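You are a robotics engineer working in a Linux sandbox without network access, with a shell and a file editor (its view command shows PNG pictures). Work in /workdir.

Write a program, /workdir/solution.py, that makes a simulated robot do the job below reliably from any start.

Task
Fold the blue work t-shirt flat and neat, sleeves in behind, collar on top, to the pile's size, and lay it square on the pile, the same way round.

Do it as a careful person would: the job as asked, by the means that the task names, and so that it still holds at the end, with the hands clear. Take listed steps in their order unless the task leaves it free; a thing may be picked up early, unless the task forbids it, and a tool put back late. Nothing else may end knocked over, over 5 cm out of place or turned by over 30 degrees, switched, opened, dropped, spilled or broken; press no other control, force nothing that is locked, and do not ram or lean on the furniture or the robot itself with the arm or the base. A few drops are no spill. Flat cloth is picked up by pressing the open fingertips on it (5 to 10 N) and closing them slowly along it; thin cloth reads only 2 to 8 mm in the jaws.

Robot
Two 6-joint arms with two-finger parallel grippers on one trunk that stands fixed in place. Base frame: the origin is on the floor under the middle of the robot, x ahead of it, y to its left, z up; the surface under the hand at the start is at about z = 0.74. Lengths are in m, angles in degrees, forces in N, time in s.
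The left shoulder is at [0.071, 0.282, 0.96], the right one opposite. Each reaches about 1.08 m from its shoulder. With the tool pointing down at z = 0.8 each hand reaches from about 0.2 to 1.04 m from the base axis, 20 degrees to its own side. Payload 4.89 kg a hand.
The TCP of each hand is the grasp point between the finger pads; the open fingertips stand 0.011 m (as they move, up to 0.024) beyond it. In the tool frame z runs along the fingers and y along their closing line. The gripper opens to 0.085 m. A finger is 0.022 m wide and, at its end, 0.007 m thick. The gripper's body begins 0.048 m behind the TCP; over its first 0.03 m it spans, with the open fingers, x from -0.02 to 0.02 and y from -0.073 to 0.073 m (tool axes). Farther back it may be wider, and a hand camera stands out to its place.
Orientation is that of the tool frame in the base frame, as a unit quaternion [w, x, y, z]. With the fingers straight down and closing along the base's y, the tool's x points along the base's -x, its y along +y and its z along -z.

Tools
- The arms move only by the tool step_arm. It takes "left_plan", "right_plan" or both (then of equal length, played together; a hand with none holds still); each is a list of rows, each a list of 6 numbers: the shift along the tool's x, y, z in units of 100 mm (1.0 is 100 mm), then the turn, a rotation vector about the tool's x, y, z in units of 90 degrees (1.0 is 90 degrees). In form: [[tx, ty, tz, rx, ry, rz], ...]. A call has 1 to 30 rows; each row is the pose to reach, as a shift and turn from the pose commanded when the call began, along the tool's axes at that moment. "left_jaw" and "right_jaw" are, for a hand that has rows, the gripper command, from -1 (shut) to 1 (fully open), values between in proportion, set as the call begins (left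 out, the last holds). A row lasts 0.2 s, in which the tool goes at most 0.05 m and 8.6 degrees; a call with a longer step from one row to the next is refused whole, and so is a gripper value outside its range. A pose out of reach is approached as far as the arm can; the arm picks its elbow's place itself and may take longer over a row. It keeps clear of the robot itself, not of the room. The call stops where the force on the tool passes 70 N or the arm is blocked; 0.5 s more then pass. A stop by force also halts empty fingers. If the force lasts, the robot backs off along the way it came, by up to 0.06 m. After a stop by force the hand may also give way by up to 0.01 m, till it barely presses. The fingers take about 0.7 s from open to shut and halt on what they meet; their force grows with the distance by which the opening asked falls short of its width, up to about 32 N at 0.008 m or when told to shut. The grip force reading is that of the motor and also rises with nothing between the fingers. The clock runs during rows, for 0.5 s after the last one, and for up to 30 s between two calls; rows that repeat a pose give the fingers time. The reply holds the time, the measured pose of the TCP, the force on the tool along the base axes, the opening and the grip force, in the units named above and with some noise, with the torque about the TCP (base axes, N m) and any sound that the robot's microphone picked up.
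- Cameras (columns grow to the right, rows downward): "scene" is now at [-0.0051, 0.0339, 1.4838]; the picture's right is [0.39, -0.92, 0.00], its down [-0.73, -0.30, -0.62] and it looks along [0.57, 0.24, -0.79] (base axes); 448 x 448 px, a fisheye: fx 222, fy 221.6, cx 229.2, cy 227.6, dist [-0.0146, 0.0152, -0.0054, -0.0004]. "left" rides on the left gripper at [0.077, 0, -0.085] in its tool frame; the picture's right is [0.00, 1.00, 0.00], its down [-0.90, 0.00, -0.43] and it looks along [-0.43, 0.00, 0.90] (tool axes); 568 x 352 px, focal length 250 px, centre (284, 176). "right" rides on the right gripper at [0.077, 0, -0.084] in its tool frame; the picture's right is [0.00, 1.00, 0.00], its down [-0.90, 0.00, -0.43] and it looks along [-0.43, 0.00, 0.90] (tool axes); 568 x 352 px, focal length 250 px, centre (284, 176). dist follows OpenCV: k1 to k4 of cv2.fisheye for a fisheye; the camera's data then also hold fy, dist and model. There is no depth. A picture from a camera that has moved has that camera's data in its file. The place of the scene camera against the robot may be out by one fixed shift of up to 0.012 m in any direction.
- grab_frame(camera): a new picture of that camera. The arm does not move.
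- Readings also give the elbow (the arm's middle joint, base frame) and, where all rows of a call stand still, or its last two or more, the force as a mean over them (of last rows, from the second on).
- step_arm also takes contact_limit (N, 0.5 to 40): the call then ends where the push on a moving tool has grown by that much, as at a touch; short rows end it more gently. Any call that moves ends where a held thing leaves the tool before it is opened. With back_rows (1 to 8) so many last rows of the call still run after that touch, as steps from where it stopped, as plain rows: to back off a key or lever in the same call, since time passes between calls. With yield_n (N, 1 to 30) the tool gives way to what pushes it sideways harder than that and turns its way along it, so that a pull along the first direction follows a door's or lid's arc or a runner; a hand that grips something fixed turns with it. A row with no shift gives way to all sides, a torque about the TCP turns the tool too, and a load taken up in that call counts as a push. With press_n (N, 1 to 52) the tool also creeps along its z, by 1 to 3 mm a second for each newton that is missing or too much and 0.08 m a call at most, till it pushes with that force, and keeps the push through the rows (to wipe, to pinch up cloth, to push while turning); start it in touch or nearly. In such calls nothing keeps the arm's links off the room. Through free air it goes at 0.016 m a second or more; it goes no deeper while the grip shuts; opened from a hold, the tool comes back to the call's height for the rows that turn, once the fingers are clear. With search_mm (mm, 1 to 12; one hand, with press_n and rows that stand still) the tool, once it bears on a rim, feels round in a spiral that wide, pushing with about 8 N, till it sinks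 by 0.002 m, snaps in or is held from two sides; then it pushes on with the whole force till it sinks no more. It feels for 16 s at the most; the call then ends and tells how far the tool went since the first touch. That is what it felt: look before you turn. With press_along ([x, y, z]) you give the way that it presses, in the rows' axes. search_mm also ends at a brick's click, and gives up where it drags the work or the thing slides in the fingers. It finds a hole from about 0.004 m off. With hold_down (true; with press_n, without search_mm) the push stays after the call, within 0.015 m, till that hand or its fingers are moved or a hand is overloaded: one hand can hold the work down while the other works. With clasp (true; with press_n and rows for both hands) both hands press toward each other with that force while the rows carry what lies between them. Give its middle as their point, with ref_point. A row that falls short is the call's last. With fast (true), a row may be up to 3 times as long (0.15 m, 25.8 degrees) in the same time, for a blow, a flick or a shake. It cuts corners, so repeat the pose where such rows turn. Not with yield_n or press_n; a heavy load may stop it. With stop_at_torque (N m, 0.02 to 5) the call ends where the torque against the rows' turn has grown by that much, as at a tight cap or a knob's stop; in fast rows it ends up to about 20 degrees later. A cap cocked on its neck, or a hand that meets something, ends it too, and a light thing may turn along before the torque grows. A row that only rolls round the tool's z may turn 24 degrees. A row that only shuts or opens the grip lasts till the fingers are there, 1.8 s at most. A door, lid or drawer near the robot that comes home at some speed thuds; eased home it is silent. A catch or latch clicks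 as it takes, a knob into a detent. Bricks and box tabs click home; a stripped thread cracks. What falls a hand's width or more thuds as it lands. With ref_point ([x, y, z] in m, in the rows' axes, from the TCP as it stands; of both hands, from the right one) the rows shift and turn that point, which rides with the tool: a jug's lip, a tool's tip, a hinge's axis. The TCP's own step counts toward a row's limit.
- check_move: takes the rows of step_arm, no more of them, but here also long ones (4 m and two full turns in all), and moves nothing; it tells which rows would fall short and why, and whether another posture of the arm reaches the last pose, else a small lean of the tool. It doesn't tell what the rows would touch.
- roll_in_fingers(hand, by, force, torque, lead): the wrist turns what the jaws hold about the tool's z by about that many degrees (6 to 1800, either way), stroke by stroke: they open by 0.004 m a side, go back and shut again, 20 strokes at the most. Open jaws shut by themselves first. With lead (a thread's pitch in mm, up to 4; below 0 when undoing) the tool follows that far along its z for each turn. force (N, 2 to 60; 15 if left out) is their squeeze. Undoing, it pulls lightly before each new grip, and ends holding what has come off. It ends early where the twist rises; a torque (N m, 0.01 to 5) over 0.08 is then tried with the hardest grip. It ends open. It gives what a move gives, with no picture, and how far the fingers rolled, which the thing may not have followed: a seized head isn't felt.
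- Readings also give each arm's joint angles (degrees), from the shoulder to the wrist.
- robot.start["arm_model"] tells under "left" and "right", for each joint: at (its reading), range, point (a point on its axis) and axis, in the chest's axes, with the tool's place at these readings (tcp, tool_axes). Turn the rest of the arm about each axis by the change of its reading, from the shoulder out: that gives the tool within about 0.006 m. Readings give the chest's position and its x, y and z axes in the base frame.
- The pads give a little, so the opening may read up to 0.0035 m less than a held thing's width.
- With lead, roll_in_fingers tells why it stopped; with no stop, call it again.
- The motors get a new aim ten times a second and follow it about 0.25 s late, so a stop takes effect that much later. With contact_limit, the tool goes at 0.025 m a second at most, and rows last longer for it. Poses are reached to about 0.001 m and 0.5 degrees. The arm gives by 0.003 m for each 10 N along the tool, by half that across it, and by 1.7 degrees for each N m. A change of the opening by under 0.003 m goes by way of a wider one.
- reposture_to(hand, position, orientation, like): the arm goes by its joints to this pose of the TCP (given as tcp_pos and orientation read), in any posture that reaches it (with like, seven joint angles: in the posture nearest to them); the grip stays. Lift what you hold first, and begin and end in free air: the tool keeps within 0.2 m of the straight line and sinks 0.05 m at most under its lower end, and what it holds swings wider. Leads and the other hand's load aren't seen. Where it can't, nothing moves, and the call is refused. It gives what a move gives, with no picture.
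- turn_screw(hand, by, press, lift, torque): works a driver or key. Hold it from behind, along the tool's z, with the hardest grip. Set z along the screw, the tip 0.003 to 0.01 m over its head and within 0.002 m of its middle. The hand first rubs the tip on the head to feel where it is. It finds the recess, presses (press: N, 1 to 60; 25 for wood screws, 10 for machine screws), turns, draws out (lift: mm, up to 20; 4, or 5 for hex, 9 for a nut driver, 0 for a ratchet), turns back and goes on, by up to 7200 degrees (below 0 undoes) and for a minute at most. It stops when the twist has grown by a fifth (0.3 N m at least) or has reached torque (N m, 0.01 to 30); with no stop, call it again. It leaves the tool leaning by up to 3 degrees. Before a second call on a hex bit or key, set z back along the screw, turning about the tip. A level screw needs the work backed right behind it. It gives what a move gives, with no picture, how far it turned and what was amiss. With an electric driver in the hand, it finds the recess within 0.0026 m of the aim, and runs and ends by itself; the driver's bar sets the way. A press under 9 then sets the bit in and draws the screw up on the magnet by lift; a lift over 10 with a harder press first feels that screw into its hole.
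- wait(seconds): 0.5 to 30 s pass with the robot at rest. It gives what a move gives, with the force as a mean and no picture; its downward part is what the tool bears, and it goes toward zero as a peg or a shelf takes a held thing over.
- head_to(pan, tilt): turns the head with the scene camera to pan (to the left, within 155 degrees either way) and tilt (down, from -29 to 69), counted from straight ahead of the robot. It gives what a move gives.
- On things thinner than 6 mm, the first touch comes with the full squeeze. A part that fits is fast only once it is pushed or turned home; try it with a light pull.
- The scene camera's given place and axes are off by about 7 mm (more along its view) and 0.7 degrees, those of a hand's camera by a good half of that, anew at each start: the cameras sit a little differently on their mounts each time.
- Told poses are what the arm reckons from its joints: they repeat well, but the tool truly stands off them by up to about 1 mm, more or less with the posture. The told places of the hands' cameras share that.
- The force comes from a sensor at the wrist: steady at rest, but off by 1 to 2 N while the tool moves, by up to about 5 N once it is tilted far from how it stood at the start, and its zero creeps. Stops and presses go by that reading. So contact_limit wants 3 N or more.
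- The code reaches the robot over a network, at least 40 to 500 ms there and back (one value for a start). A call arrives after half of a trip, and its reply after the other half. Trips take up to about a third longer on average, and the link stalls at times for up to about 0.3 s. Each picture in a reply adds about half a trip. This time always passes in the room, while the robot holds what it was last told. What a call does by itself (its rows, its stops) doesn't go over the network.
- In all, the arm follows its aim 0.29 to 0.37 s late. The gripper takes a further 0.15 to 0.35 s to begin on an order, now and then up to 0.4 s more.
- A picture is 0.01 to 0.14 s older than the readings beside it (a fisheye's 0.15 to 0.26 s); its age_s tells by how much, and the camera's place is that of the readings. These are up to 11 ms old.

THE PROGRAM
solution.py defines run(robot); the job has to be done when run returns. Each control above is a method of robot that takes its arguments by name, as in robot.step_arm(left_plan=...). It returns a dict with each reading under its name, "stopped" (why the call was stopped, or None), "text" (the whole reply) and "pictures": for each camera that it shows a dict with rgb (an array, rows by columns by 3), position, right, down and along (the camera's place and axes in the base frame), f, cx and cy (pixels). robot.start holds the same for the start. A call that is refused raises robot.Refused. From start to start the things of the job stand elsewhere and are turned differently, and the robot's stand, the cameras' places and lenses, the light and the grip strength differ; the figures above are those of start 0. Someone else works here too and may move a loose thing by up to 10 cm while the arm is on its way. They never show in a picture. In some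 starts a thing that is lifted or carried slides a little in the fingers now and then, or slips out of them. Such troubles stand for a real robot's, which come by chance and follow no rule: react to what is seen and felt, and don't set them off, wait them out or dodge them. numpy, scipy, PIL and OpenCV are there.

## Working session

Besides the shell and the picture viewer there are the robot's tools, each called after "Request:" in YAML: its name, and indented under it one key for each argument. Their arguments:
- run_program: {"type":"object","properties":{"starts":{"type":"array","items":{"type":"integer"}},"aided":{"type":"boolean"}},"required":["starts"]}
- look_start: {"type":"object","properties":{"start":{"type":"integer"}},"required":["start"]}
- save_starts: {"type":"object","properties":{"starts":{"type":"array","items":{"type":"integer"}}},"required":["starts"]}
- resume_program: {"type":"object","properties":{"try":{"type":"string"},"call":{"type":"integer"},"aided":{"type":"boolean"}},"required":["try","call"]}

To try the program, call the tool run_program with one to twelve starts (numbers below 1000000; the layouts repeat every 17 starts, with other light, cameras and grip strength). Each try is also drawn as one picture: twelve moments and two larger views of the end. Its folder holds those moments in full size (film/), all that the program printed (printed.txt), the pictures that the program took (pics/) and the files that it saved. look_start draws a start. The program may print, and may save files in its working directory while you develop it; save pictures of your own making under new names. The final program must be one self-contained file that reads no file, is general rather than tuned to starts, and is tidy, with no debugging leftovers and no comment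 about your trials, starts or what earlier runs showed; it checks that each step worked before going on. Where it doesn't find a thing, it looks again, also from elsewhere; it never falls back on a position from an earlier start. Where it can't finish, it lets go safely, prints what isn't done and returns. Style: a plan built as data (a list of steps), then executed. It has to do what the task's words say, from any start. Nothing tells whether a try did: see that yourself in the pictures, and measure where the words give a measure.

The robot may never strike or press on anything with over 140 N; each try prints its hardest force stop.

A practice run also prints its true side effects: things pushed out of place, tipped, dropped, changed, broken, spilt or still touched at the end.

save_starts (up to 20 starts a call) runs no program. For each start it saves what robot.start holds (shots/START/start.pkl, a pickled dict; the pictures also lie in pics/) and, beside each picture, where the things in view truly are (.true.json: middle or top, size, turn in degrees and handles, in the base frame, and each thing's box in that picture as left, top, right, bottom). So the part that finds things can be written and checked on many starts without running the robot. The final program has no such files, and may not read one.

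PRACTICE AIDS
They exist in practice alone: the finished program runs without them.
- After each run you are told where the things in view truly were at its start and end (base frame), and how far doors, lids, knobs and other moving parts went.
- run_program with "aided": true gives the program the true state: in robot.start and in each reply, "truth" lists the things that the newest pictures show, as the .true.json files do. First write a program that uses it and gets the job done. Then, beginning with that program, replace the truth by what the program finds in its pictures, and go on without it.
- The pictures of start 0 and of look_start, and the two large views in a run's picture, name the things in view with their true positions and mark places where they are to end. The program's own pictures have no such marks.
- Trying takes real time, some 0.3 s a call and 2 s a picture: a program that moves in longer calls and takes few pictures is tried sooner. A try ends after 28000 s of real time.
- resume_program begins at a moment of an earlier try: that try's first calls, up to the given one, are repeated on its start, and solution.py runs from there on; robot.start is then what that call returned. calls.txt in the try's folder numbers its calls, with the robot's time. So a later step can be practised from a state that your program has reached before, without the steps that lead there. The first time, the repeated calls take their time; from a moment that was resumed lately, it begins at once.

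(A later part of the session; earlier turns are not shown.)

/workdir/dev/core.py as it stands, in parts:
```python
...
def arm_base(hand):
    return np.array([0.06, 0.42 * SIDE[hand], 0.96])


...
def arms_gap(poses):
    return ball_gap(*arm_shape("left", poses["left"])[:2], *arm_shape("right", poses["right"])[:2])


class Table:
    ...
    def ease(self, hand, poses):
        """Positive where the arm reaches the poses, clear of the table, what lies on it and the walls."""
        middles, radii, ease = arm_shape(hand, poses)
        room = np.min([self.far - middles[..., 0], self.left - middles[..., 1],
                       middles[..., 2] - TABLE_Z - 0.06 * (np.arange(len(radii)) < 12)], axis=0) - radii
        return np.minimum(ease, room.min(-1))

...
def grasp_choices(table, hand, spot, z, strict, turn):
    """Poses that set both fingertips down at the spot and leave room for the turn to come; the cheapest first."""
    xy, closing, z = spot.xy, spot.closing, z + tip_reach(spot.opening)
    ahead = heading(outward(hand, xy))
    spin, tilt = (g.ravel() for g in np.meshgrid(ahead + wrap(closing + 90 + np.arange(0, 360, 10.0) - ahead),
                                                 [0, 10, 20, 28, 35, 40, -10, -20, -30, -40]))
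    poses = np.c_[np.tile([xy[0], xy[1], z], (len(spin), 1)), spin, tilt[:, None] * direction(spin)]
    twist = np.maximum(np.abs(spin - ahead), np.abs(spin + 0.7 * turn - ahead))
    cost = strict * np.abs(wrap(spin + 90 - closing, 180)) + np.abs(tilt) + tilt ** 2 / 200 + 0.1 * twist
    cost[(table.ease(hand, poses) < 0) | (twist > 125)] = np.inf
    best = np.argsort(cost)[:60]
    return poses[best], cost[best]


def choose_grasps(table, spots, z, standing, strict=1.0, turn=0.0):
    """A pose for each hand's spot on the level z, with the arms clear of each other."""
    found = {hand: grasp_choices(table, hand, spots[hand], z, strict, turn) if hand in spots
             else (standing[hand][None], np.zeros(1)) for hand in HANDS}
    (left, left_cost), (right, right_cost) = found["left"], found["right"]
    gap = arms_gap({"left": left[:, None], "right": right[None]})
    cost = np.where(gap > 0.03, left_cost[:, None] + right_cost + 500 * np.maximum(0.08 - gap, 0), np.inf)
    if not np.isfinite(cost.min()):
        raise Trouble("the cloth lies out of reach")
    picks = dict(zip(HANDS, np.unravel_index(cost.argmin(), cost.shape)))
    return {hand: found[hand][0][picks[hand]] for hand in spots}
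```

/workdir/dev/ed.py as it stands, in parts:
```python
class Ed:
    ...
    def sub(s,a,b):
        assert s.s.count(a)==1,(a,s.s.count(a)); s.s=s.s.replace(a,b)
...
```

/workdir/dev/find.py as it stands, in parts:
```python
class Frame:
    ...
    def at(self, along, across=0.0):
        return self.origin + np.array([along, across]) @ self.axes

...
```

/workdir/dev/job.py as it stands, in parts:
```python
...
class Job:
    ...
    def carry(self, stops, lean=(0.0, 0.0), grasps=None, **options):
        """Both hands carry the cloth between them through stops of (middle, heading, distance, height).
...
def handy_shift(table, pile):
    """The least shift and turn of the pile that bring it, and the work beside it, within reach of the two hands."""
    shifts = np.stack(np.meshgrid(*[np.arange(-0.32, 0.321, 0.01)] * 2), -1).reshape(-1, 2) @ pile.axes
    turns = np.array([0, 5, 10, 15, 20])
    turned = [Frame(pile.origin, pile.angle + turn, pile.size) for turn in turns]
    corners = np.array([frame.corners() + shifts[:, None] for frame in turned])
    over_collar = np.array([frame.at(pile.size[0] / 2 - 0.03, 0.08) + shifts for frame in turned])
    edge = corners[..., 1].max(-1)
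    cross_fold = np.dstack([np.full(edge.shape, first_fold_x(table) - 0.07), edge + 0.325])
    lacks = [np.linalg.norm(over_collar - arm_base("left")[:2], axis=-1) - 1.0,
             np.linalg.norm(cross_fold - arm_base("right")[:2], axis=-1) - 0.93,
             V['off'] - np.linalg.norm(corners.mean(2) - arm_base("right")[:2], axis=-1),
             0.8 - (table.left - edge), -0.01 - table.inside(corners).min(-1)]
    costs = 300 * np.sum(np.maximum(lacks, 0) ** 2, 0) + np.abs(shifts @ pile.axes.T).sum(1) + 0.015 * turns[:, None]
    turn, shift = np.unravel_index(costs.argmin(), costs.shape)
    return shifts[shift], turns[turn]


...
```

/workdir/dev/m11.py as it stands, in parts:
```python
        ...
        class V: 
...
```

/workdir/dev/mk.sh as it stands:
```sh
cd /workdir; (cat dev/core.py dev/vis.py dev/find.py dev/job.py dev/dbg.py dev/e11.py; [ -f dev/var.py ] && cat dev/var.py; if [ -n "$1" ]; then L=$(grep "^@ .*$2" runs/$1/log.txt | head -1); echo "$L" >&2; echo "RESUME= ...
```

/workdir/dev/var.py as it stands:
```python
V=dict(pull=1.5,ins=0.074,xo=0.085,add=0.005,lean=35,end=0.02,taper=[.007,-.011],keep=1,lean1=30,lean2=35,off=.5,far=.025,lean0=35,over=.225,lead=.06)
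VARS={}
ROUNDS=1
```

```bash
cd /workdir && cat dev/vis.py dev/find.py dev/dbg.py dev/e11.py
```

```text
# ---------------------------------------------------------------- seeing
CELL = 0.0025
NECK = np.array([(-0.016, 0.001), (-0.011, 0.04), (0.0, 0.075), (-0.013, 0.09), (-0.04, 0.15), (-0.06, 0.19)])


def project(camera, points):
    """Pixels of points in the base frame; those behind the camera fall outside the picture."""
    offset = np.asarray(points, float) - camera["position"]
    x, y, z = (offset @ np.asarray(camera[axis]) for axis in ("right", "down", "along"))
    scale = 1 / np.maximum(z, 1e-6)
    if camera.get("model") == "fisheye":
        angle = np.arctan2(np.hypot(x, y), z)
        scale = angle * np.polyval([*camera["dist"][::-1], 1], angle ** 2) / (np.hypot(x, y) + 1e-12)
        scale = np.where(angle < 1.1, scale, 1e6)
    return np.stack([camera["cx"] + camera["f"] * scale * x,
                     camera["cy"] + camera.get("fy", camera["f"]) * scale * y], -1)


class View:
    """Pictures laid out as a map of a level plane; the first picture that shows a cell gives its colour."""

    def __init__(self, cameras, low, high, z, balls=()):
        self.low, self.z = np.array(low, float), z
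        self.xy = np.stack(np.meshgrid(*(np.arange(a, b, CELL) for a, b in zip(low, high)), indexing="ij"), -1)
        self.seen = np.zeros(self.xy.shape[:2], bool)
        self.rgb = np.ones(self.seen.shape + (3,), np.float32)
        points = np.dstack([self.xy, np.full(self.seen.shape, z)])
        for camera in cameras:
            pixels = np.clip(project(camera, points), -9, 9999).astype(np.float32)
            rgb, free = balanced(camera)
            new = (cv2.remap(free, pixels, None, cv2.INTER_LINEAR) > 0.99) & ~self.seen
            rays = unit(points - camera["position"])
            for middle, radius in balls:
                offset = middle - camera["position"]
                new &= rays @ offset < np.sqrt(max(offset @ offset - (radius + 0.015) ** 2, 0))
            self.rgb[new] = cv2.remap(rgb, pixels, None, cv2.INTER_LINEAR)[new]
            self.seen |= new
        smooth = cv2.GaussianBlur(self.rgb, (0, 0), 0.7)
        self.cloth = ndimage.binary_opening((blueness(smooth) > 0.14) & (smooth[..., 2] - smooth[..., 0] > 0.11))

    def cells(self, xy):
        return (np.asarray(xy) - self.low) / CELL

    def sample(self, field, xy):
        return ndimage.map_coordinates(field.astype(np.float32), np.moveaxis(self.cells(xy), -1, 0),
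                                       order=1, mode="nearest")

    def area(self, polygon):
        corners = np.round(self.cells(polygon)[:, ::-1]).astype(np.int32)
        return cv2.fillPoly(np.zeros(self.seen.shape, np.uint8), [corners], 1) > 0

    def blobs(self, mask, least=0.004):
        """The connected parts of the mask, holes filled, the largest first."""
        labels = ndimage.label(mask)[0]
        sizes = np.bincount(labels.ravel()) * CELL ** 2
        return [ndimage.binary_fill_holes(labels == k) for k in np.argsort(-sizes) if k and sizes[k] > least]

    def edge(self):
        """Where cloth is seen to end."""
        filled = ndimage.binary_fill_holes(self.cloth)
        return filled & ndimage.binary_dilation(self.seen & ~filled) & ndimage.binary_erosion(self.seen, iterations=4)

    def outline(self, blob):
        """Evenly spaced points anticlockwise round the blob."""
        contour = max(cv2.findContours(blob.astype(np.uint8), cv2.RETR_EXTERNAL, cv2.CHAIN_APPROX_NONE)[0], key=len)
        ring = ndimage.gaussian_filter1d(self.low + CELL * contour[:, 0, ::-1], 1.0, axis=0, mode="wrap")
        return spaced(np.vstack([ring, ring[:1]]))


def spaced(line):
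    marks = np.r_[0, np.cumsum(np.linalg.norm(np.diff(line, axis=0), axis=1))]
    return resample(line, marks, np.arange(0, marks[-1], CELL))


def blueness(rgb):
    return (rgb[..., 2] - rgb[..., 0]) / (rgb[..., 2] + rgb[..., 0] + 0.05)


def balanced(camera):
    """The picture scaled so that its light grey is white, and where the fingers leave it free."""
    rgb = camera["rgb"].astype(np.float32)
    red = rgb[..., 0]
    rgb /= np.median(rgb[red >= np.percentile(red, 80)], axis=0)
    free = np.ones(red.shape, np.float32)
    if camera.get("model") != "fisheye":
        smooth = cv2.GaussianBlur(rgb, (0, 0), 1.5)
        labels = ndimage.label((smooth[..., 2] < 0.3) & (blueness(smooth) < 0.15))[0]
        fingers = np.isin(labels, labels[-1][labels[-1] > 0])
        fingers[:int(camera["cy"] + 0.12 * camera["f"])] = False
        free[ndimage.binary_dilation(fingers, iterations=12)] = 0
    return rgb, free


class Frame:
    """Level axes on a shirt: the first runs toward the collar, the second to the left of that."""

    def __init__(self, origin, angle, size=None):
        self.origin, self.angle, self.size = np.array(origin, float), angle, size
        self.axes = direction(np.array([angle, angle + 90.0]))

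    def at(self, along, across=0.0):
        return self.origin + np.array([along, across]) @ self.axes

    def local(self, xy):
        return (xy - self.origin) @ self.axes.T

    def corners(self, margin=0.0):
        return self.origin + np.array([(1, 1), (-1, 1), (-1, -1), (1, -1)]) * (self.size / 2 + margin) @ self.axes

    def extent(self, outline, axis, at):
        """Where the outline crosses the line that runs along this axis at that place on the other."""
        local = self.local(outline)
        crossings = local[np.abs(local[:, 1 - axis] - at) < 1.5 * CELL, axis]
        if len(crossings) == 0:
            raise Trouble("the shirt has an unexpected shape")
        return np.array([crossings.min(), crossings.max()])


def brightening(view, axis):
    """How fast the view gets lighter along this axis, away from cloth."""
    usable = ndimage.binary_erosion(view.seen & ~view.cloth, iterations=8)
    return ndimage.gaussian_filter(np.log(view.rgb[..., 0] + 0.3), 3, order=(1 - axis, axis)) * usable


def find_table(camera, over):
    """The edges of the light top that lies under the given point."""
    view = View([camera], (0.0, over[1] - 1.3), (1.7, over[1] + 1.3), TABLE_Z)
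    lines = (view.xy[:, 0, 0], view.xy[0, :, 1])
    edges = [over[0] + np.array([-0.2, 0.2]), over[1] + np.array([-0.45, 0.45])]
    for axis in (0, 1, 0):
        within = (lines[1 - axis] > edges[1 - axis][0]) & (lines[1 - axis] < edges[1 - axis][1])
        step = np.median(np.compress(within, brightening(view, axis), 1 - axis), 1 - axis)
        low = lines[axis][np.argmax(step * (lines[axis] < over[axis] + 0.15))]
        edges[axis] = low, lines[axis][np.argmin(step * (lines[axis] > max(low + 0.4, over[axis])))]
    return Table(*edges[0], *edges[1])


def find_near_edge(view, table):
    """The table's near edge in a closer view."""
    x, y = view.xy[:, 0, 0], view.xy[0, :, 1]
    step = brightening(view, 0)[:, y < table.left - 0.05].sum(1) * (np.abs(x - table.near) < 0.05)
    return x[step.argmax()] if step.max() > 1 else table.near


def boxed(outline, angle):
    """The rectangle that the outline's sides follow, near the given angle."""
    frame = Frame(outline.mean(0), angle)
    along = np.linspace(-0.3, 0.3, 15) * np.ptp(frame.local(outline)[:, 0])
    middles = np.array([frame.extent(outline, 1, at).mean() for at in along])
    frame = Frame(frame.origin, angle + np.degrees(np.median((middles[7:] - middles[:8]) / (along[7] - along[0]))))
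    sides = np.median([frame.extent(outline, 1, at) for at in along], axis=0)
    ends = np.array([frame.extent(outline, 0, sides.mean() + k * np.ptp(sides)) for k in np.linspace(-0.35, 0.35, 29)])
    ends = np.array([np.median(ends[:, 0]), ends[:, 1].max()])
    return Frame(frame.at(ends.mean(), sides.mean()), frame.angle, np.array([np.ptp(ends), np.ptp(sides)]))


def find_pile(view):
    """The widest stretch of cloth without creases, as a rectangle that points to its collar."""
    blue = cv2.GaussianBlur(view.rgb[..., 2], (0, 0), 1.0)
    smooth = view.cloth & (blue > 0.75 * ndimage.grey_closing(blue, 11))
    depths = [ndimage.distance_transform_edt(blob) * CELL for blob in view.blobs(smooth | printed(view), 0.04)]
    if not depths:
        return None
    depth = max(depths, key=np.max)
    core = view.blobs(depth > 0.6 * depth.max(), 0)[0]
    middle, size, angle = cv2.minAreaRect(view.xy[core].astype(np.float32))
    box = view.area(Frame(middle, angle, np.array(size)).corners(0.6 * depth.max() + 0.02))
    outline = view.outline(view.blobs(box & view.cloth, 0)[0])
    neck, misfit = match(outline, neck_pattern(0.125))
    return boxed(outline, neck.angle + wrap(angle - neck.angle, 90))


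def find_rim(view, pile):
    """Points on the edge of the cloth round the pile, in its axes."""
    edge = view.edge() & view.area(pile.corners(0.04))
    return pile.local(view.xy[edge])[::4]


def find_again(view, pile, rim):
    """The pile's frame, moved to where its rim follows the edge of the cloth best, and the mean misfit there."""
    distance = np.minimum(ndimage.distance_transform_edt(~view.edge()) * CELL, 0.02)
    for reach, swing in ((0.12, 24), (0.012, 3)):
        places = pile.origin + np.stack(np.meshgrid(*[np.linspace(-reach, reach, 25)] * 2), -1).reshape(-1, 2)
        angles = pile.angle + np.linspace(-swing, swing, 13)
        misfits = np.array([view.sample(distance, places[:, None] + rim @ Frame((0, 0), angle).axes).mean(1)
                            for angle in angles])
        angle, place = np.unravel_index(misfits.argmin(), misfits.shape)
        pile = Frame(places[place], angles[angle], pile.size)
    return pile, misfits.min()


def printed(view):
    """The light lettering on the cloth."""
    red = cv2.GaussianBlur(view.rgb[..., 0], (0, 0), 1.0)
    inner = ndimage.binary_erosion(ndimage.binary_fill_holes(view.cloth), iterations=6)
    return inner & (red > 1.6 * ndimage.median_filter(red, 21))


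def match(outline, pattern, facing=None, near=None):
    """Where a stretch of the outline best follows the pattern, and the mean misfit there."""
    ring, shape = outline @ [1, 1j], pattern @ [1, 1j]
    stretches = ring[(np.arange(len(ring))[:, None] + np.arange(len(shape))) % len(ring)]
    turns = np.exp(1j * np.angle(stretches @ np.conj(shape - shape.mean())))
    rests = stretches - turns[:, None] * shape
    origins, angles, misfits = rests.mean(1), np.angle(turns, deg=True), rests.std(1)
    if facing is not None:
        misfits += np.abs(wrap(angles - facing)) > 40
    if near is not None:
        misfits += np.abs(origins - complex(*near)) > 0.05
    best = misfits.argmin()
    return Frame((origins[best].real, origins[best].imag), angles[best]), misfits[best]


def neck_pattern(right, left=None):
    """The outline of a crew neck and its shoulders, so far to each side; the origin is between the collar's tips."""
    line = spaced(np.vstack([NECK[::-1] * [1, -1], NECK]))
    return line[(line[:, 1] > -right) & (line[:, 1] < (left or right))]


def find_hem(outline):
    """The middle of a straight edge between two square corners, and its width."""
    fits = [(*match(outline, spaced([(0.12, w / 2), (0, w / 2), (0, -w / 2), (0.12, -w / 2)]), 0), w)
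            for w in np.arange(0.40, 0.50, 0.005)]
    return min(fits, key=lambda fit: fit[1])


def find_tip(outline, toward, jut=0.0):
    """The end of cloth that reaches farthest that way, or juts out most; the first axis leads into the cloth."""
    k = np.argmax(outline @ unit(toward) + jut * np.linalg.norm(outline - outline.mean(0), axis=1))
    near = np.take(outline, k + np.arange(-20, 21), axis=0, mode="wrap")
    tip = Frame(outline[k], heading(unit(near.mean(0) - outline[k]) + 0.5 * direction(heading(near[-1] - near[0]) + 90)))
    depth, across = tip.local(near[5:-5]).T
    across = across[depth < depth.min() + 0.018]
    return Frame(tip.at(depth.min(), (across.min() + across.max()) / 2), tip.angle)

import time as _time
np.set_printoptions(precision=3,suppress=True,linewidth=300)
class Spy:
    """dev only: logs calls to a file"""
    def __init__(self, robot):
        self._r=robot; self.start=robot.start; self.Refused=robot.Refused; self._t=_time.time(); self.last=robot.start; self._n=0
        self._f=open("log.txt","w")
    def note(self,*a): print(*a,file=self._f,flush=True)
    def __getattr__(self,name):
        def call(**kw):
            o=getattr(self._r,name)(**kw); self._n+=1
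            self.last=o={**self.last,**o}
            odd=[l for l in o['text'].split('\n') if not l.startswith(('time','left_','right_','left joints','right joints','chest','head','pictures'))]
            k={a:(len(b) if a.endswith('plan') else (round(b,2) if isinstance(b,float) else b)) for a,b in kw.items()}
            t=self.truth() if name=='grab_frame' else None
            self.note(f"{self._n} [{_time.time()-self._t:.0f}r {o['time']:.1f}s] {name} {k}", *[f"{h[0]}:{np.round(o[h+'_tcp_pos'],3).tolist()} F{o[h+'_ft_force']} w{o[h+'_width']}" for h in HANDS if h+'_plan' in kw], *odd, (t['own_corners'],t['neck'],t['lies_open'],t['top_z'],t['corners']) if t and 'own_corners' in t else (t or ''))
            return o
        return call
    def truth(self):
        for t in self.last.get("truth", []) or []:
            if t["name"].startswith("blue work"): return t

LAY=[(0.838, -0.392, 0.519, 0.7), (0.765, -0.476, 0.435, 0.612), (0.487, -0.538, 0.183, 0.54), (0.745, -0.392, 0.439, 0.684), (0.869, -0.297, 0.543, 0.812), (0.527, -0.293, 0.263, 0.696), (0.514, -0.379, 0.251, 0.704), (0.862, -0.406, 0.507, 0.7), (0.856, -0.039, 0.559, 0.948), (0.836, -0.277, 0.471, 0.748), (0.491, -0.289, 0.235, 0.724), (0.608, -0.291, 0.327, 0.7), (0.709, -0.379, 0.415, 0.592), (0.777, -0.33, 0.443, 0.692), (0.502, -0.54, 0.183, 0.576), (0.512, -0.346, 0.255, 0.7), (0.845, -0.133, 0.491, 0.856)]

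def mark(job,name):
    robot=job.robot; robot.note("##",name)
    if job.pile: robot.note("@",robot._n,repr((name,[round(float(v),4) for v in vars(job.table).values()],np.round([*job.pile.origin,job.pile.angle,*job.pile.size],4).tolist(),list(job.holding))))
    if name==LOOK_ROUND[1][0]:
        v=VARS.get(int(np.argmin([np.hypot(*(l[:2]-job.pile.origin-0.005))+0.3*abs(l[3]-job.table.left) for l in LAY])),{}); V.update(v); print(v)

def resumed(job):
    name,T,P,H=RESUME
    job.table=job.arms.table=Table(*T); job.pile=Frame(P[:2],P[2],np.array(P[3:])); job.holding=set(H); job.rim=job.pile.local(spaced(job.pile.corners()[[0,1,2,3,0]]))[::4]
    print(execute(job,globals().get('XP') or FOLD[[n for n,_ in FOLD].index(name):]))
```

```bash
cd /workdir && cat dev/m11.py dev/mock.py dev/ed.py dev/sum.sh dev/fin.py dev/last.sh; python3 -c "
import json
for i,l in enumerate(json.load(open('dev/layouts.json'))): print(i,l)"
```

```text
import sys,json,os,time,traceback; sys.path.insert(0,'/workdir/dev'); os.chdir('/tmp')
os.environ['OMP_NUM_THREADS']=os.environ['OPENBLAS_NUM_THREADS']='1'
from mock import *
exec(open('/workdir/dev/lay.py').read())
HALF=np.vstack([[(0,0.235),(0.385,0.235),(0.37,0.275),(0.51,0.335)],S.NECK[::-1]+[0.66,0]])
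SH=np.vstack([HALF*[1,-1],HALF[::-1]])
def ring(P): P=np.array(P,float); return S.spaced(np.vstack([P,P[:1]]))
def one(n):
    import io,contextlib; out=io.StringIO()
    with contextlib.redirect_stdout(out):
        tr=json.load(open(f'/workdir/shots/{n}/pics/000_scene.true.json'))['things']; _,_,x0,yl=LAY[n]; x0+=(x0-.2)*.05; S.find_near_edge=lambda *a:x0
        p=max((t for t in tr if t['name'].startswith('folded')),key=lambda t:t['centre'][2])
        m=Mock(n); m.table=S.Table(x0,x0+.75,yl-1.4,yl); job=S.Job(m); st={}
        st['pile']=S.Frame(p['centre'][:2],p['yaw']+90,np.array([.36,.276]))
        S.find_table=lambda *a:m.table; S.find_pile=lambda v:st['pile']; S.find_rim=lambda *a:0; S.find_again=lambda *a:(st['pile'],0); m.note=lambda *a:a[0]=='TILT' and print('  ',*a); mt=S.match; S.match=lambda o,p,f=None,n=None:mt(o,p,f)
        class V: 
            seen=cloth=np.ones((9,9),bool); xy=np.zeros((9,9,2)); z=0; area=lambda s,o:s.seen
        def pic(*a,**k): job.view=V(); return job.view
        job.picture=pic; S.printed=lambda v:v.seen; job.shirt=lambda:st['o']
        A=np.array(tr[0]['own_corners'][0][:2]); st['o']=ring([A,A+[.2,-.15],A+[.2,.05]])
        job.arms.force=lambda h:np.array([*S.direction(job.held_line()[1]+90)*-S.SIDE[h]*max(job.held_line()[2]-(.76 if step is S.spread_diagonal else .68 if step is S.spread_by_sleeves else .62),0)*60,7*(job.arms.aim[h][2]<.77)])
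        sp=S.spread
        def spread(job,*a):
            sp(job,*a); c,_,w=job.held_line(); f=max(x0+.12,.46)
            if 'w' not in st: st['o']=ring([c+[0,-.35],c+[0,.35],[f+.05,c[1]+.12]]); st['w']=.64
            else: st['o']=ring([c+[0,-.235],c+[0,.235],[f,c[1]+.235],[f,c[1]-.235]])
            return w
        S.spread=spread
        lk=job.look
        def look(*a):
            if step is S.spread_diagonal: c=job.arms.aim['left'][:2]; st['o']=ring([c+[0,-.47],c+[.1,0],c-[.1,0]])
            return lk(*a)
        job.look=look
        rel=job.release
        def release(*a,**k): st['h']={h:job.arms.aim[h].copy() for h in S.HANDS}; rel(*a,**k)
        job.release=release
        cg=S.choose_grasps
        def choose(*a,**k):
            return cg(*a,**k)
        S.choose_grasps=choose
        def put(ang,lo,hi,slack=0,off=.12):
            F=S.Frame(st['h']['right'][:2],ang); P=ring(SH); P[:,1]=np.clip(P[:,1],lo,hi)
            st['o']=ring(F.origin+(P+[-.016-slack,off])@F.axes)
        if hasattr(S,'push_pile'):
            pp=S.push_pile
            def push(job,axis,shift,turn):
                P=st['pile']; st['pile']=S.Frame(P.origin+shift*P.axes[axis],P.angle+turn,P.size); pp(job,axis,shift,turn); print('   push',axis,round(shift,3))
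            S.push_pile=push
            sl=S.slide_pile
            def slide(job,shift,turn):
                P=st['pile']; st['pile']=S.Frame(P.origin+shift,P.angle+turn,P.size); print('   slide',shift.round(2),turn); sl(job,shift,turn)
            S.slide_pile=slide
        tp=S.touch_pile
        def touch(job,h): tp(job,h); job.arms.go({'right':[S.moved(job.arms.aim['right'],z=.789)]})
        S.touch_pile=touch
        print('layout',n); t=time.time()
        for name,step,*_ in S.LOOK_ROUND+S.FOLD[:-1]+S.CLEAR_UP:
            try: step(job)
            except Exception as e:
                print('   FAIL',name,repr(e),[f.lineno for f in traceback.extract_tb(e.__traceback__)][1:]); break
            if step is S.lay_face_up: put(0,-1,1,job.arms.aim['right'][2]-.79,.21)
            if step is S.lay_sideways: st['h']=dict(job.arms.aim); put(82,-.22,1,0,.21)
            if step is S.fold_first_side: print('   lean1',*[np.round(p[4:]) for p in st['h'].values()])
            if step is S.fold_first_side: put(90,-.135,1)
            if step is S.fold_second_side: st['h']['right'][0]+=.24; put(90,-.135,.14)
        print('   calls',m.n,round(m.st['time']),'cpu',round(time.time()-t,1))
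from multiprocessing import Pool
with Pool(4,maxtasksperchild=1) as P:
    for o in P.imap(one,[int(a) for a in sys.argv[1:]] or range(17)): print(o,end='')
"""kinematic mock: checks rows, ease and gap"""
import sys,pickle; sys.path.insert(0,'/workdir')
import numpy as np, solution as S
from scipy.spatial.transform import Rotation as R
class Mock:
    class Refused(Exception): pass
    def __init__(s,n):
        s.start=pickle.load(open(f'/workdir/shots/{n}/start.pkl','rb')); s.st={k:v for k,v in s.start.items() if k!='pictures'}; s.st['text']=''; s.n=0; s.a=None
    def step_arm(s,**k):
        s.n+=1; P={}; 
        rows=len(k.get('left_plan') or k.get('right_plan')); st0=dict(s.st); worst={}
        for i in range(rows):
            for h in S.HANDS:
                if h+'_plan' in k:
                    w,x,y,z=st0[h+'_orientation']; A=R.from_quat([x,y,z,w]); r=np.array(k[h+'_plan'][i])
                    p=np.array(st0[h+'_tcp_pos'])+A.apply(r[:3]*0.1); B=A*R.from_rotvec(r[3:]*90,degrees=True)
                    w,x,y,z=s.st[h+'_orientation']; m=3 if k.get('fast') else 1
                    if np.linalg.norm(p-s.st[h+'_tcp_pos'])>0.05*m or np.degrees((R.from_quat([x,y,z,w]).inv()*B).magnitude())>8.6*m: print('call',s.n,'ROW TOO LONG')
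                    x,y,z,w=B.as_quat(); s.st[h+'_tcp_pos']=p.tolist(); s.st[h+'_orientation']=[w,x,y,z]
                    if h+'_jaw' in k: s.st[h+'_width']=max(0.003,(k[h+'_jaw']+1)/2*0.085)
            b=S.Arms.__new__(S.Arms); b.now=s.st; P={h:b.measured(h) for h in S.HANDS}
            for key,val in [(h,s.table.ease(h,P[h])+0.006) for h in P]+[('gap',S.arms_gap(P)-0.025)]:
                if val<worst.get(key,(0,))[0]: worst[key]=(round(float(val),3),i,rows)
        if worst: print('call',s.n,worst)
        s.st['time']+=rows*0.2+0.7; s.st['stopped']='touch' if k.get('contact_limit',99)<10 else None
        return dict(s.st)
    def head_to(s,**k): s.n+=1; return dict(s.st)
    def grab_frame(s,**k): s.n+=1; return {'text':'','pictures':s.start['pictures']}
class Ed:
    def __init__(s,p): s.p='/workdir/dev/'+p; s.s=open(s.p).read()
    def __enter__(s): return s
    def __exit__(s,t,*a):
        if t is None: open(s.p,'w').write(s.s)
    def sub(s,a,b):
        assert s.s.count(a)==1,(a,s.s.count(a)); s.s=s.s.replace(a,b)
    def fn(s,name,new):
        """replace the def/class starting with name (with its indent) up to the next one at the same or lower indent"""
        import re
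        i=s.s.index(name); ind=len(name)-len(name.lstrip())
        m=re.compile(r'\n+(?= {0,%d}\S)'%ind).search(s.s,i+5); s.s=s.s[:i]+new.rstrip('\n')+(s.s[m.start():] if m else '\n')
cd /workdir; for r in runs/$1_*; do echo ${r#*start} $(grep -E "press_n.*jaw" $r/log.txt | sed 's/.*}//; s/F\[[^]]*\]//g; s/\[[^]]*\]//g; s/0\.00//g; s/: *w//g' | tr '\n' '|') $(grep -E "^(STRIP|FINAL|TOP)" $r/log.txt | sed -E 's/0(\.[0-9]{3})[0-9]*/\1/g'); done
import sys,json,re,os; sys.path.insert(0,'/workdir/dev')
from util import *
# fin.py cols res files : ortho round the pile (from the run's log) with the pile's rectangle
cols=int(sys.argv[1]); res=float(sys.argv[2]); ims=[]; Z=float(os.environ.get('Z',0.785)); R=0.25
for f in sys.argv[3:]:
    L=[l for l in open(os.path.dirname(f)+'/../log.txt') if l.startswith('@') and 'onto the pile' in l][-1]
    P=eval(L.split(' ',2)[2])[2]
    x1,y1=P[0]+R,P[1]+R
    o=ortho(loadpic(f),Z,x1-2*R,x1,y1-2*R,y1,res)[:int((2*R-.004)/res),:int((2*R-.004)/res)].copy()
    a=np.radians(P[2]); A=np.array([[np.cos(a),np.sin(a)],[-np.sin(a),np.cos(a)]])
    for m,c in ((0,(255,0,0)),(0.025,(255,200,0))):
        q=P[:2]+np.array([(1,1),(-1,1),(-1,-1),(1,-1)])*(np.array(P[3:5])/2+m)@A
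        cv2.polylines(o,[np.int32(np.c_[y1-q[:,1],x1-q[:,0]]/res)],True,c,1)
    cv2.putText(o,f.replace('runs/','').replace('pics/','')[:-4],(5,10),0,0.38,(255,0,0))
    ims.append(o)
while len(ims)%cols: ims.append(0*ims[0])
Image.fromarray(np.vstack([np.hstack(ims[k:k+cols]) for k in range(0,len(ims),cols)])).save('/tmp/a.png')
cd /workdir; R=$(ls runs | tail -1); W=${W:-180} sh dev/lg.sh $R | grep -v '^@' | tail -${1:-14}; rm -f /tmp/a.png /tmp/b.png
python3 dev/fin.py 1 0.00083 $(ls runs/$R/pics/*right.png | tail -1); mv /tmp/a.png /tmp/b.png
B=${B:-100,60,380,275} python3 dev/crop.py 2 300 $(ls runs/$R/pics/*scene.png | tail -4)
python3 -c "
from PIL import Image
a,b=Image.open('/tmp/a.png'),Image.open('/tmp/b.png');c=Image.new('RGB',(a.width+b.width,600));c.paste(a,(0,0));c.paste(b,(a.width,0));c.save('/tmp/a.png')"; date
0 0
1 1
2 2
3 3
4 4
5 5
6 6
7 7
8 8
9 9
10 10
11 11
12 12
13 13
14 14
15 15
16 16
```

```bash
cd /workdir && ls runs | tail -12 && ls runs/026_start51 && tail -3 runs/026_start51/log.txt | cut -c1-600; for r in runs/026_* runs/027_* runs/028_*; do grep -A1 "^FINAL" $r/log.txt | cut -c1-420; done; cat shots/0/pics/000_scene.true.json | head -c 2500
```

```text
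025_start46
025_start47
026_start51
026_start53
026_start55
026_start56
026_start60
026_start61
026_start62
026_start66
027_start62
028_start62
calls.txt
film
film.png
log.txt
pics
printed.txt
solution.py
184 [2554r 349.1s] step_arm {'fast': True, 'right_plan': 5, 'right_jaw': 1.0, 'left_plan': 5} l:[0.45, 0.45, 1.14] F[-0.4, -0.3, -0.1] w0.0405 r:[0.685, -0.408, 1.239] F[-0.2, 1.1, -0.7] w0.0848 
185 [2555r 349.1s] grab_frame {'camera': 'right'} taken ([[0.937, -0.295, 0.782], [0.948, -0.418, 0.783], [0.923, -0.377, 0.781], [0.903, -0.374, 0.805]], [1.005, -0.337, 0.781], 0.29, 0.824, [[1.049, -0.481, 0.767], [0.965, -0.243, 0.788], [0.648, -0.335, 0.809], [0.73, -0.58, 0.792]])
PILE [ 0.849 -0.403] 17.7337143421625 0.0018193426
FINAL 0.016248918797341555 156 [0.03  0.011]
169 [2464r 313.7s] grab_frame {'camera': 'scene'} taken ([[0.838, -0.212, 0.783], [0.845, -0.334, 0.783], [0.821, -0.294, 0.781], [0.801, -0.289, 0.805]], [0.903, -0.258, 0.781], 0.29, 0.824, [[0.945, -0.4, 0.772], [0.868, -0.161, 0.789], [0.548, -0.243, 0.81], [0.621, -0.489, 0.792]])
FINAL 0.026326973223605665 160 [-0.012  0.021]
166 [2527r 307.9s] grab_frame {'camera': 'scene'} taken ([[0.649, -0.361, 0.79], [0.645, -0.513, 0.784], [0.626, -0.453, 0.78], [0.589, -0.416, 0.798]], [0.703, -0.428, 0.781], 0.29, 0.828, [[0.705, -0.591, 0.776], [0.675, -0.31, 0.801], [0.364, -0.335, 0.803], [0.383, -0.6, 0.788]])
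FINAL 0.02275493195859779 193 [ 0.011 -0.018]
173 [2316r 290.2s] grab_frame {'camera': 'scene'} taken ([[0.856, -0.21, 0.786], [0.843, -0.319, 0.78], [0.839, -0.293, 0.784], [0.786, -0.279, 0.794]], [0.895, -0.272, 0.781], 0.29, 0.822, [[0.94, -0.421, 0.744], [0.882, -0.175, 0.797], [0.555, -0.243, 0.807], [0.641, -0.492, 0.78]])
FINAL 0.015674942604074538 157 [0.004 0.016]
159 [2458r 303.6s] grab_frame {'camera': 'scene'} taken ([[0.603, -0.182, 0.783], [0.637, -0.307, 0.783], [0.588, -0.257, 0.786], [0.585, -0.255, 0.804]], [0.674, -0.257, 0.781], 0.28, 0.827, [[0.704, -0.397, 0.792], [0.639, -0.142, 0.803], [0.325, -0.203, 0.794], [0.378, -0.456, 0.802]])
FINAL 0.031179769409821617 137 [0.018 0.004]
168 [2769r 331.8s] grab_frame {'camera': 'scene'} taken ([[0.863, -0.181, 0.788], [0.932, -0.333, 0.781], [0.865, -0.242, 0.785], [0.843, -0.189, 0.807]], [0.951, -0.22, 0.781], 0.3, 0.829, [[0.982, -0.375, 0.772], [0.901, -0.115, 0.803], [0.588, -0.184, 0.812], [0.66, -0.443, 0.799]])
FINAL 0.014852697830185835 134 [0.002 0.009]
161 [2334r 266.4s] grab_frame {'camera': 'scene'} taken ([[0.57, -0.207, 0.794], [0.563, -0.335, 0.791], [0.55, -0.304, 0.781], [0.553, -0.235, 0.795]], [0.637, -0.299, 0.781], 0.28, 0.829, [[0.637, -0.185, 0.796], [0.311, -0.165, 0.811], [0.299, -0.409, 0.805], [0.624, -0.45, 0.789]])
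FINAL 0.02250590465734892 139 [0.015 0.004]
169 [2434r 282.8s] grab_frame {'camera': 'scene'} taken ([[0.684, -0.228, 0.782], [0.67, -0.367, 0.784], [0.697, -0.328, 0.78], [0.689, -0.22, 0.795]], [0.756, -0.306, 0.783], 0.29, 0.834, [[0.767, -0.191, 0.806], [0.433, -0.163, 0.81], [0.425, -0.424, 0.792], [0.769, -0.432, 0.787]])
FINAL 0.025064508998210333 94 [0.001 0.032]
158 [2348r 271.6s] grab_frame {'camera': 'scene'} taken ([[0.576, -0.178, 0.796], [0.638, -0.366, 0.79], [0.578, -0.309, 0.789], [0.561, -0.358, 0.795]], [0.657, -0.282, 0.781], 0.29, 0.828, [[0.694, -0.446, 0.774], [0.604, -0.178, 0.803], [0.307, -0.287, 0.793], [0.389, -0.526, 0.795]])
FINAL 0.022597193447636832 129 [0.022 0.021]
23 [189r 285.4s] grab_frame {'camera': 'scene'} taken ([[0.644, -0.192, 0.782], [0.655, -0.346, 0.78], [0.672, -0.301, 0.78], [0.679, -0.198, 0.797]], [0.775, -0.285, 0.781], 0.3, 0.839, [[0.759, -0.17, 0.801], [0.433, -0.166, 0.807], [0.429, -0.418, 0.791], [0.759, -0.44, 0.779]])
FINAL 0.01595163075845113 162 [0.022 0.009]
24 [236r 284.7s] grab_frame {'camera': 'scene'} taken ([[0.704, -0.186, 0.783], [0.687, -0.313, 0.782], [0.689, -0.274, 0.784], [0.685, -0.28, 0.801]], [0.78, -0.274, 0.781], 0.3, 0.825, [[0.775, -0.429, 0.786], [0.764, -0.161, 0.801], [0.425, -0.177, 0.805], [0.431, -0.427, 0.789]])
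{"time_s": 0.0, "things": [{"name": "blue work t-shirt", "centre": [0.715, 0.051, 0.781], "corners": [[0.855, 0.036, 0.742], [0.732, 0.17, 0.747], [0.581, 0.106, 0.752], [0.69, -0.06, 0.769]], "top_z": 0.881, "own_corners": [[0.584, 0.108, 0.742], [0.717, 0.069, 0.741], [0.622, -0.017, 0.743], [0.654, 0.136, 0.741]], "lies_open": 0.13, "neck": [0.853, 0.029, 0.749], "box": [259, 185, 314, 233]}, {"name": "folded work t-shirt", "centre": [0.838, -0.392, 0.769], "size": [0.286, 0.372, 0.02], "yaw": -73.0, "tilt": 0, "foot_top_z": [0.76, 0.779], "box": [345, 195, 406, 256]}, {"name": "folded work t-shirt", "centre": [0.842, -0.399, 0.749], "size": [0.286, 0.372, 0.02], "yaw": -76.0, "tilt": 0, "foot_top_z": [0.736, 0.762], "box": [346, 204, 404, 260]}]}
```

```bash
cd /workdir/dev && python3 - <<'E'
from ed import Ed
with Ed('core.py') as e:
    e.sub("""    twist = np.maximum(np.abs(spin - ahead), np.abs(spin + 0.7 * turn - ahead))
""","""    twist = np.maximum(np.abs(spin + 0.3 * turn - ahead), np.abs(spin + 0.7 * turn - ahead))
""")
    e.sub("np.where(gap > 0.03, left","np.where(gap > 0.034, left")
E
cd ..; sh dev/mk.sh; time python3 dev/m11.py | tr '\n' ' ' | sed 's/layout/\nL/g; s/  */ /g'
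```

```text
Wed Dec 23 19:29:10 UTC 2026

L 0 slide [-0.1 0.08] 0 lean1 [-15. 0.] [-15. 0.] TILT [ 60. -35.] [36. 1.] TILT [-0. 35. -0.] [180. 10. -0.] [-74. 43. -23.] [106. 36. 1.] push 1 -0.11 push 0 0.07 calls 145 233 cpu 4.3 
L 1 slide [-0.14 0.12] 0 lean1 [-30. 0.] [-30. 0.] TILT [ 57. -45.] [35. 19.] TILT [ 0. 10. 0.] [180. -20. 0.] [-92. 26. -10.] [88. 27. 20.] push 0 0.14 push 1 -0.12 calls 144 234 cpu 4.2 
L 2 slide [0.07 0.09] 0 lean1 [-22. 0.] [-22. 0.] TILT [ 53. -47.] [31. 38.] TILT [-0. 0. 0.] [180. -35. 0.] [-85. 0. 0.] [95. -3. 35.] push 1 -0.08 push 0 -0.08 calls 145 233 cpu 4.6 
L 3 slide [-0.09 0.1 ] 0 lean1 [-30. 0.] [-30. 0.] TILT [ 61. -52.] [36. 4.] TILT [ 0. 20. 0.] [180. -10. -0.] [-101. 31. -26.] [79. 36. 4.] push 0 0.11 push 1 -0.08 calls 144 235 cpu 4.7 
L 4 slide [-0.12 -0.03] 0 lean1 [-8. 0.] [-8. 0.] TILT [ 63. -47.] [36. 2.] TILT [-0. 35. -0.] [180. 10. -0.] [-72. 44. -22.] [108. 36. 2.] push 0 0.12 calls 139 220 cpu 3.7 
L 5 lean1 [-22. 0.] [-22. 0.] TILT [ 40. -19.] [34. 8.] TILT [ 0. 28. 0.] [180. -0. 0.] [-78. 14. -25.] [102. 9. 2.] calls 125 191 cpu 3.8 
L 6 slide [0.04 0. ] 0 lean1 [-30. 0.] [-30. 0.] TILT [ 56. -58.] [36. 1.] TILT [-0. 20. -0.] [180. -10. -0.] [-105. 3. -21.] [75. 11. 8.] push 0 -0.04 calls 138 219 cpu 3.8 
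L 7 slide [-0.14 0.12] 0 lean1 [-15. 0.] [-15. 0.] TILT [ 56. -41.] [36. -4.] TILT [-0. 35. -0.] [180. 10. 0.] [-82. 40. -29.] [98. 36. -4.] push 1 -0.14 push 0 0.12 calls 145 233 cpu 4.3 
L 8 slide [-0.12 -0.25] 10 lean1 [-8. 0.] [-8. 0.] FAIL fold the shirt onto the pile Trouble('the arms find no free way') [1019, 665, 237] calls 128 198 cpu 3.8 
L 9 slide [-0.08 0.01] 0 lean1 [-22. 0.] [-22. 0.] TILT [ 60. -35.] [36. 0.] TILT [-0. 35. -0.] [180. 10. -0.] [-75. 43. -24.] [105. 36. 0.] push 0 0.07 push 1 -0.03 calls 145 233 cpu 4.1 
L 10 slide [ 0.05 -0. ] 0 lean1 [-30. 0.] [-30. 0.] TILT [ 34. -21.] [35. 9.] TILT [ 0. 20. 0.] [180. -10. -0.] [-93. 8. -20.] [87. 9. 10.] push 0 -0.05 calls 138 218 cpu 3.4 
L 11 lean1 [-30. 0.] [-30. 0.] TILT [ 43. -26.] [35. 11.] TILT [-0. 20. -0.] [180. -10. 0.] [-90. 26. -20.] [90. 26. 10.] calls 125 190 cpu 3.6 
L 12 slide [-0.07 0.02] 0 lean1 [-30. 10.] [-30. 0.] TILT [ 58. -42.] [34. 22.] TILT [-0. 10. -0.] [180. -20. 0.] [-88. 35. -8.] [92. 34. 22.] push 0 0.07 push 1 -0.02 calls 144 234 cpu 4.5 
L 13 slide [-0.04 0.05] 0 lean1 [-22. 0.] [-22. 0.] TILT [ 64. -38.] [34. 6.] TILT [ 0. 28. 0.] [180. -0. 0.] [-81. 39. -22.] [99. 34. 6.] push 1 -0.06 push 0 0.03 calls 144 234 cpu 4.2 
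L 14 slide [0.05 0.15] 5 lean1 [-23. 10.] [-22. 0.] TILT [ 52. -53.] [38. 13.] TILT [ 0. 10. 0.] [180. -20. 0.] [-102. 7. -11.] [78. 13. 18.] push 1 -0.159 push 0 -0.024 calls 145 233 cpu 4.4 
L 15 slide [0.04 0.01] 0 lean1 [-30. 0.] [-30. 0.] TILT [40. -7.] [29. 21.] TILT [ 0. 20. 0.] [180. -10. 0.] [-71. 15. -16.] [109. 5. 12.] push 0 -0.04 calls 138 219 cpu 3.7 
L 16 slide [-0.11 -0.12] 0 lean1 [-15. 0.] [-15. 0.] TILT [ 54. -43.] [36. -7.] TILT [ 0. 35. 0.] [180. 10. -0.] [-86. 38. -32.] [94. 36. -7.] push 0 0.12 push 1 0.11 calls 145 234 cpu 2.0 
real	0m18.519s
user	0m33.853s
sys	0m1.161s
```

```bash
cd /workdir && sed -n 1019p solution.py; python3 - <<'E'
import json,numpy as np
for n in range(17):
    tr=json.load(open(f'/workdir/shots/{n}/pics/000_scene.true.json'))['things']
    p=max((t for t in tr if t['name'].startswith('folded')),key=lambda t:t['centre'][2])
    q=min((t for t in tr if t['name'].startswith('folded')),key=lambda t:t['centre'][2])
    print(n,p['centre'],p['yaw']+90,np.round(np.subtract(q['centre'],p['centre']),3)[:2],q['yaw']-p['yaw'])
E
```

```text
    job.carry([(pile.at(half + V['far']), pile.angle, width, top)], V['lean0'] * pile.axes[0], grasps, speed=0.2, rest=3)
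0 [0.838, -0.392, 0.769] 17.0 [ 0.004 -0.007] -3.0
1 [0.765, -0.476, 0.769] -1.0 [ 0.006 -0.01 ] -3.0
2 [0.487, -0.538, 0.769] 6.0 [ 0.005 -0.002] -3.0
3 [0.745, -0.392, 0.769] -10.0 [ 0.003 -0.008] -3.0
4 [0.869, -0.297, 0.769] 19.0 [ 0.004 -0.009] -3.0
5 [0.527, -0.293, 0.769] 13.0 [ 0.004 -0.001] -3.0
6 [0.514, -0.379, 0.769] -14.0 [ 0.001 -0.003] -3.0
7 [0.862, -0.406, 0.769] 9.0 [0.005 0.002] -3.0
8 [0.856, -0.039, 0.769] -7.0 [ 0.004 -0.012] -2.0
9 [0.836, -0.277, 0.769] 16.0 [ 0.004 -0.005] -3.0
10 [0.491, -0.289, 0.769] -2.0 [ 0.005 -0.011] -3.0
11 [0.608, -0.291, 0.769] 1.0 [ 0.006 -0.008] -3.0
12 [0.709, -0.379, 0.769] 3.0 [ 0.005 -0.005] -2.0
13 [0.777, -0.33, 0.769] 10.0 [0.005 0.001] -2.0
14 [0.502, -0.54, 0.769] -16.0 [ 0.    -0.002] -2.0
15 [0.512, -0.346, 0.769] 20.0 [ 0.004 -0.009] -3.0
16 [0.845, -0.133, 0.769] 5.0 [ 0.005 -0.003] -3.0
```

```bash
cd /workdir && cat > /tmp/dbg8.py <<'E'
import re
s=open('/workdir/dev/m11.py').read()
s=s.replace("        print('layout',n); t=time.time()","""        tr0=job.arms.trace
        def trc(ways):
            paths,strain=tr0(ways)
            if step is S.lay_on_pile and len(paths)==2:
                P=paths; i=np.argmax(np.maximum(job.table.strain('left',P['left'],P['right']),job.table.strain('right',P['right'],P['left'])))
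                print('    strain',round(strain,4),i,len(P['left']),P['left'][i].round(2),P['right'][i].round(2),job.table.ease('left',P['left'][i]).round(3),job.table.ease('right',P['right'][i]).round(3),S.arms_gap({h:P[h][i] for h in P}).round(3),np.linalg.norm(P['left'][-1,:2]-[.06,.42]).round(3))
            return paths,strain
        job.arms.trace=trc
        print('layout',n); t=time.time()""")
exec(s)
E
python3 /tmp/dbg8.py 8 3 16 | grep -E "layout|strain|FAIL|slide"
```

```text
layout 8
   slide [-0.12 -0.25] 10
    strain 0.0 0 16 [ 0.66  0.19  0.77 -0.   35.   -0.  ] [  0.78   0.19   0.77 180.    11.12  14.1 ] 0.025 0.024 0.056 0.58
    strain 0.0167 20 21 [  0.94  -0.21   1.16 -87.    61.14 -50.64] [ 0.94 -0.34  1.16 93.   49.61 -8.54] -0.017 0.1 0.088 1.079
   FAIL fold the shirt onto the pile Trouble('the arms find no free way') [1019, 665, 237]
layout 3
   slide [-0.09  0.1 ] 0
    strain 0.0 0 15 [ 0.55  0.21  0.77  0.   20.    0.  ] [  0.68   0.21   0.77 180.   -10.    -0.  ] 0.024 0.004 0.07 0.517
    strain 0.0 0 22 [ 0.53  0.21  1.16  0.   20.    0.  ] [  0.66   0.21   1.16 180.    10.76  21.66] 0.1 0.039 0.058 1.056
    strain 0.0 0 19 [   0.86   -0.27    1.16 -100.     61.43  -51.73] [ 0.84 -0.39  1.16 80.   36.2   3.77] 0.007 0.1 0.107 0.765
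    strain 0.0 0 6 [   0.5    -0.2     0.82 -100.84   30.71  -25.72] [ 0.48 -0.33  0.82 79.16 36.35  3.74] 0.074 0.013 0.089 0.727
layout 16
   slide [-0.11 -0.12] 0
    strain 0.0 0 15 [ 0.58  0.23  0.77  0.   35.    0.  ] [  0.71   0.23   0.77 180.    10.    -0.  ] 0.025 0.024 0.048 0.535
    strain 0.0 0 21 [ 0.56  0.23  1.16  0.   35.    0.  ] [  0.69   0.23   1.16 180.    16.72  21.33] 0.1 0.019 0.066 1.054
    strain 0.0 0 19 [  0.93  -0.17   1.16 -85.    54.49 -43.01] [ 0.94 -0.3   1.16 95.   35.74 -6.91] 0.006 0.064 0.093 0.804
    strain 0.0 0 5 [  0.57  -0.2    0.82 -85.66  37.52 -31.85] [ 0.58 -0.33  0.82 94.34 35.62 -6.92] 0.045 0.075 0.079 0.76
```

```bash
cd /workdir/dev && python3 - <<'E'
from ed import Ed
with Ed('job.py') as e:
    e.sub("frame.at(pile.size[0] / 2 - 0.03, 0.08) + shifts","frame.at(pile.size[0] / 2 + 0.025, 0.065) + shifts")
    e.sub("""arm_base("left")[:2], axis=-1) - 1.0,""","""arm_base("left")[:2], axis=-1) - 1.04,""")
    e.sub("""    job.carry([(pile.at(half + V['far']), pile.angle, width, top)], V['lean0'] * pile.axes[0], grasps, speed=0.2, rest=3)
""","""    beyond = max(np.linalg.norm(pile.at(half + V['far'], width / 2) - arm_base("left")[:2]) - 1.055, 0)
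    job.carry([(pile.at(half + V['far'] - 1.25 * beyond), pile.angle, width, top)], V['lean0'] * pile.axes[0], grasps, speed=0.2, rest=3)
""")
E
sed -i 's/^ROUNDS=1/ROUNDS=2/' var.py
cd ..; sh dev/mk.sh; python3 dev/m11.py | grep -v -E "TILT|lean1" | tr '\n' ' ' | sed 's/layout/\nL/g; s/  */ /g'
```

```text
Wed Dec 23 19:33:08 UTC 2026

L 0 slide [-0.1 0.08] 0 push 1 -0.11 push 0 0.07 calls 145 233 cpu 3.6 
L 1 slide [-0.15 0.12] 0 push 0 0.15 push 1 -0.12 calls 144 234 cpu 4.2 
L 2 slide [0.07 0.1 ] 0 push 1 -0.09 push 0 -0.08 calls 145 234 cpu 4.5 
L 3 slide [-0.1 0.11] 0 push 0 0.12 push 1 -0.09 calls 144 234 cpu 4.0 
L 4 slide [-0.11 -0.04] 5 push 0 0.12 calls 139 220 cpu 3.3 
L 5 calls 125 191 cpu 3.4 
L 6 slide [0.04 0.02] 0 push 0 -0.03 push 1 -0.03 calls 144 231 cpu 3.7 
L 7 slide [-0.15 0.12] 0 push 1 -0.14 push 0 0.13 calls 145 233 cpu 4.2 
L 8 slide [-0.13 -0.25] 10 push 1 0.239 push 0 0.141 push 1 0.025 calls 152 247 cpu 4.2 
L 9 slide [-0.09 0.01] 0 push 0 0.08 push 1 -0.03 calls 145 234 cpu 4.1 
L 10 slide [ 0.05 -0. ] 0 push 0 -0.05 calls 138 218 cpu 3.6 
L 11 calls 125 190 cpu 3.6 
L 12 slide [-0.08 0.02] 0 push 0 0.08 push 1 -0.02 calls 144 234 cpu 4.5 
L 13 slide [-0.08 0.02] 0 push 0 0.08 push 1 -0.03 calls 144 233 cpu 3.8 
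L 14 slide [0.05 0.15] 10 push 1 -0.156 push 0 -0.037 calls 145 233 cpu 4.5 
L 15 slide [0.04 0.01] 0 push 0 -0.04 calls 138 219 cpu 3.7 
L 16 slide [-0.12 -0.11] 0 push 0 0.13 push 1 0.1 calls 145 233 cpu 2.1 
```

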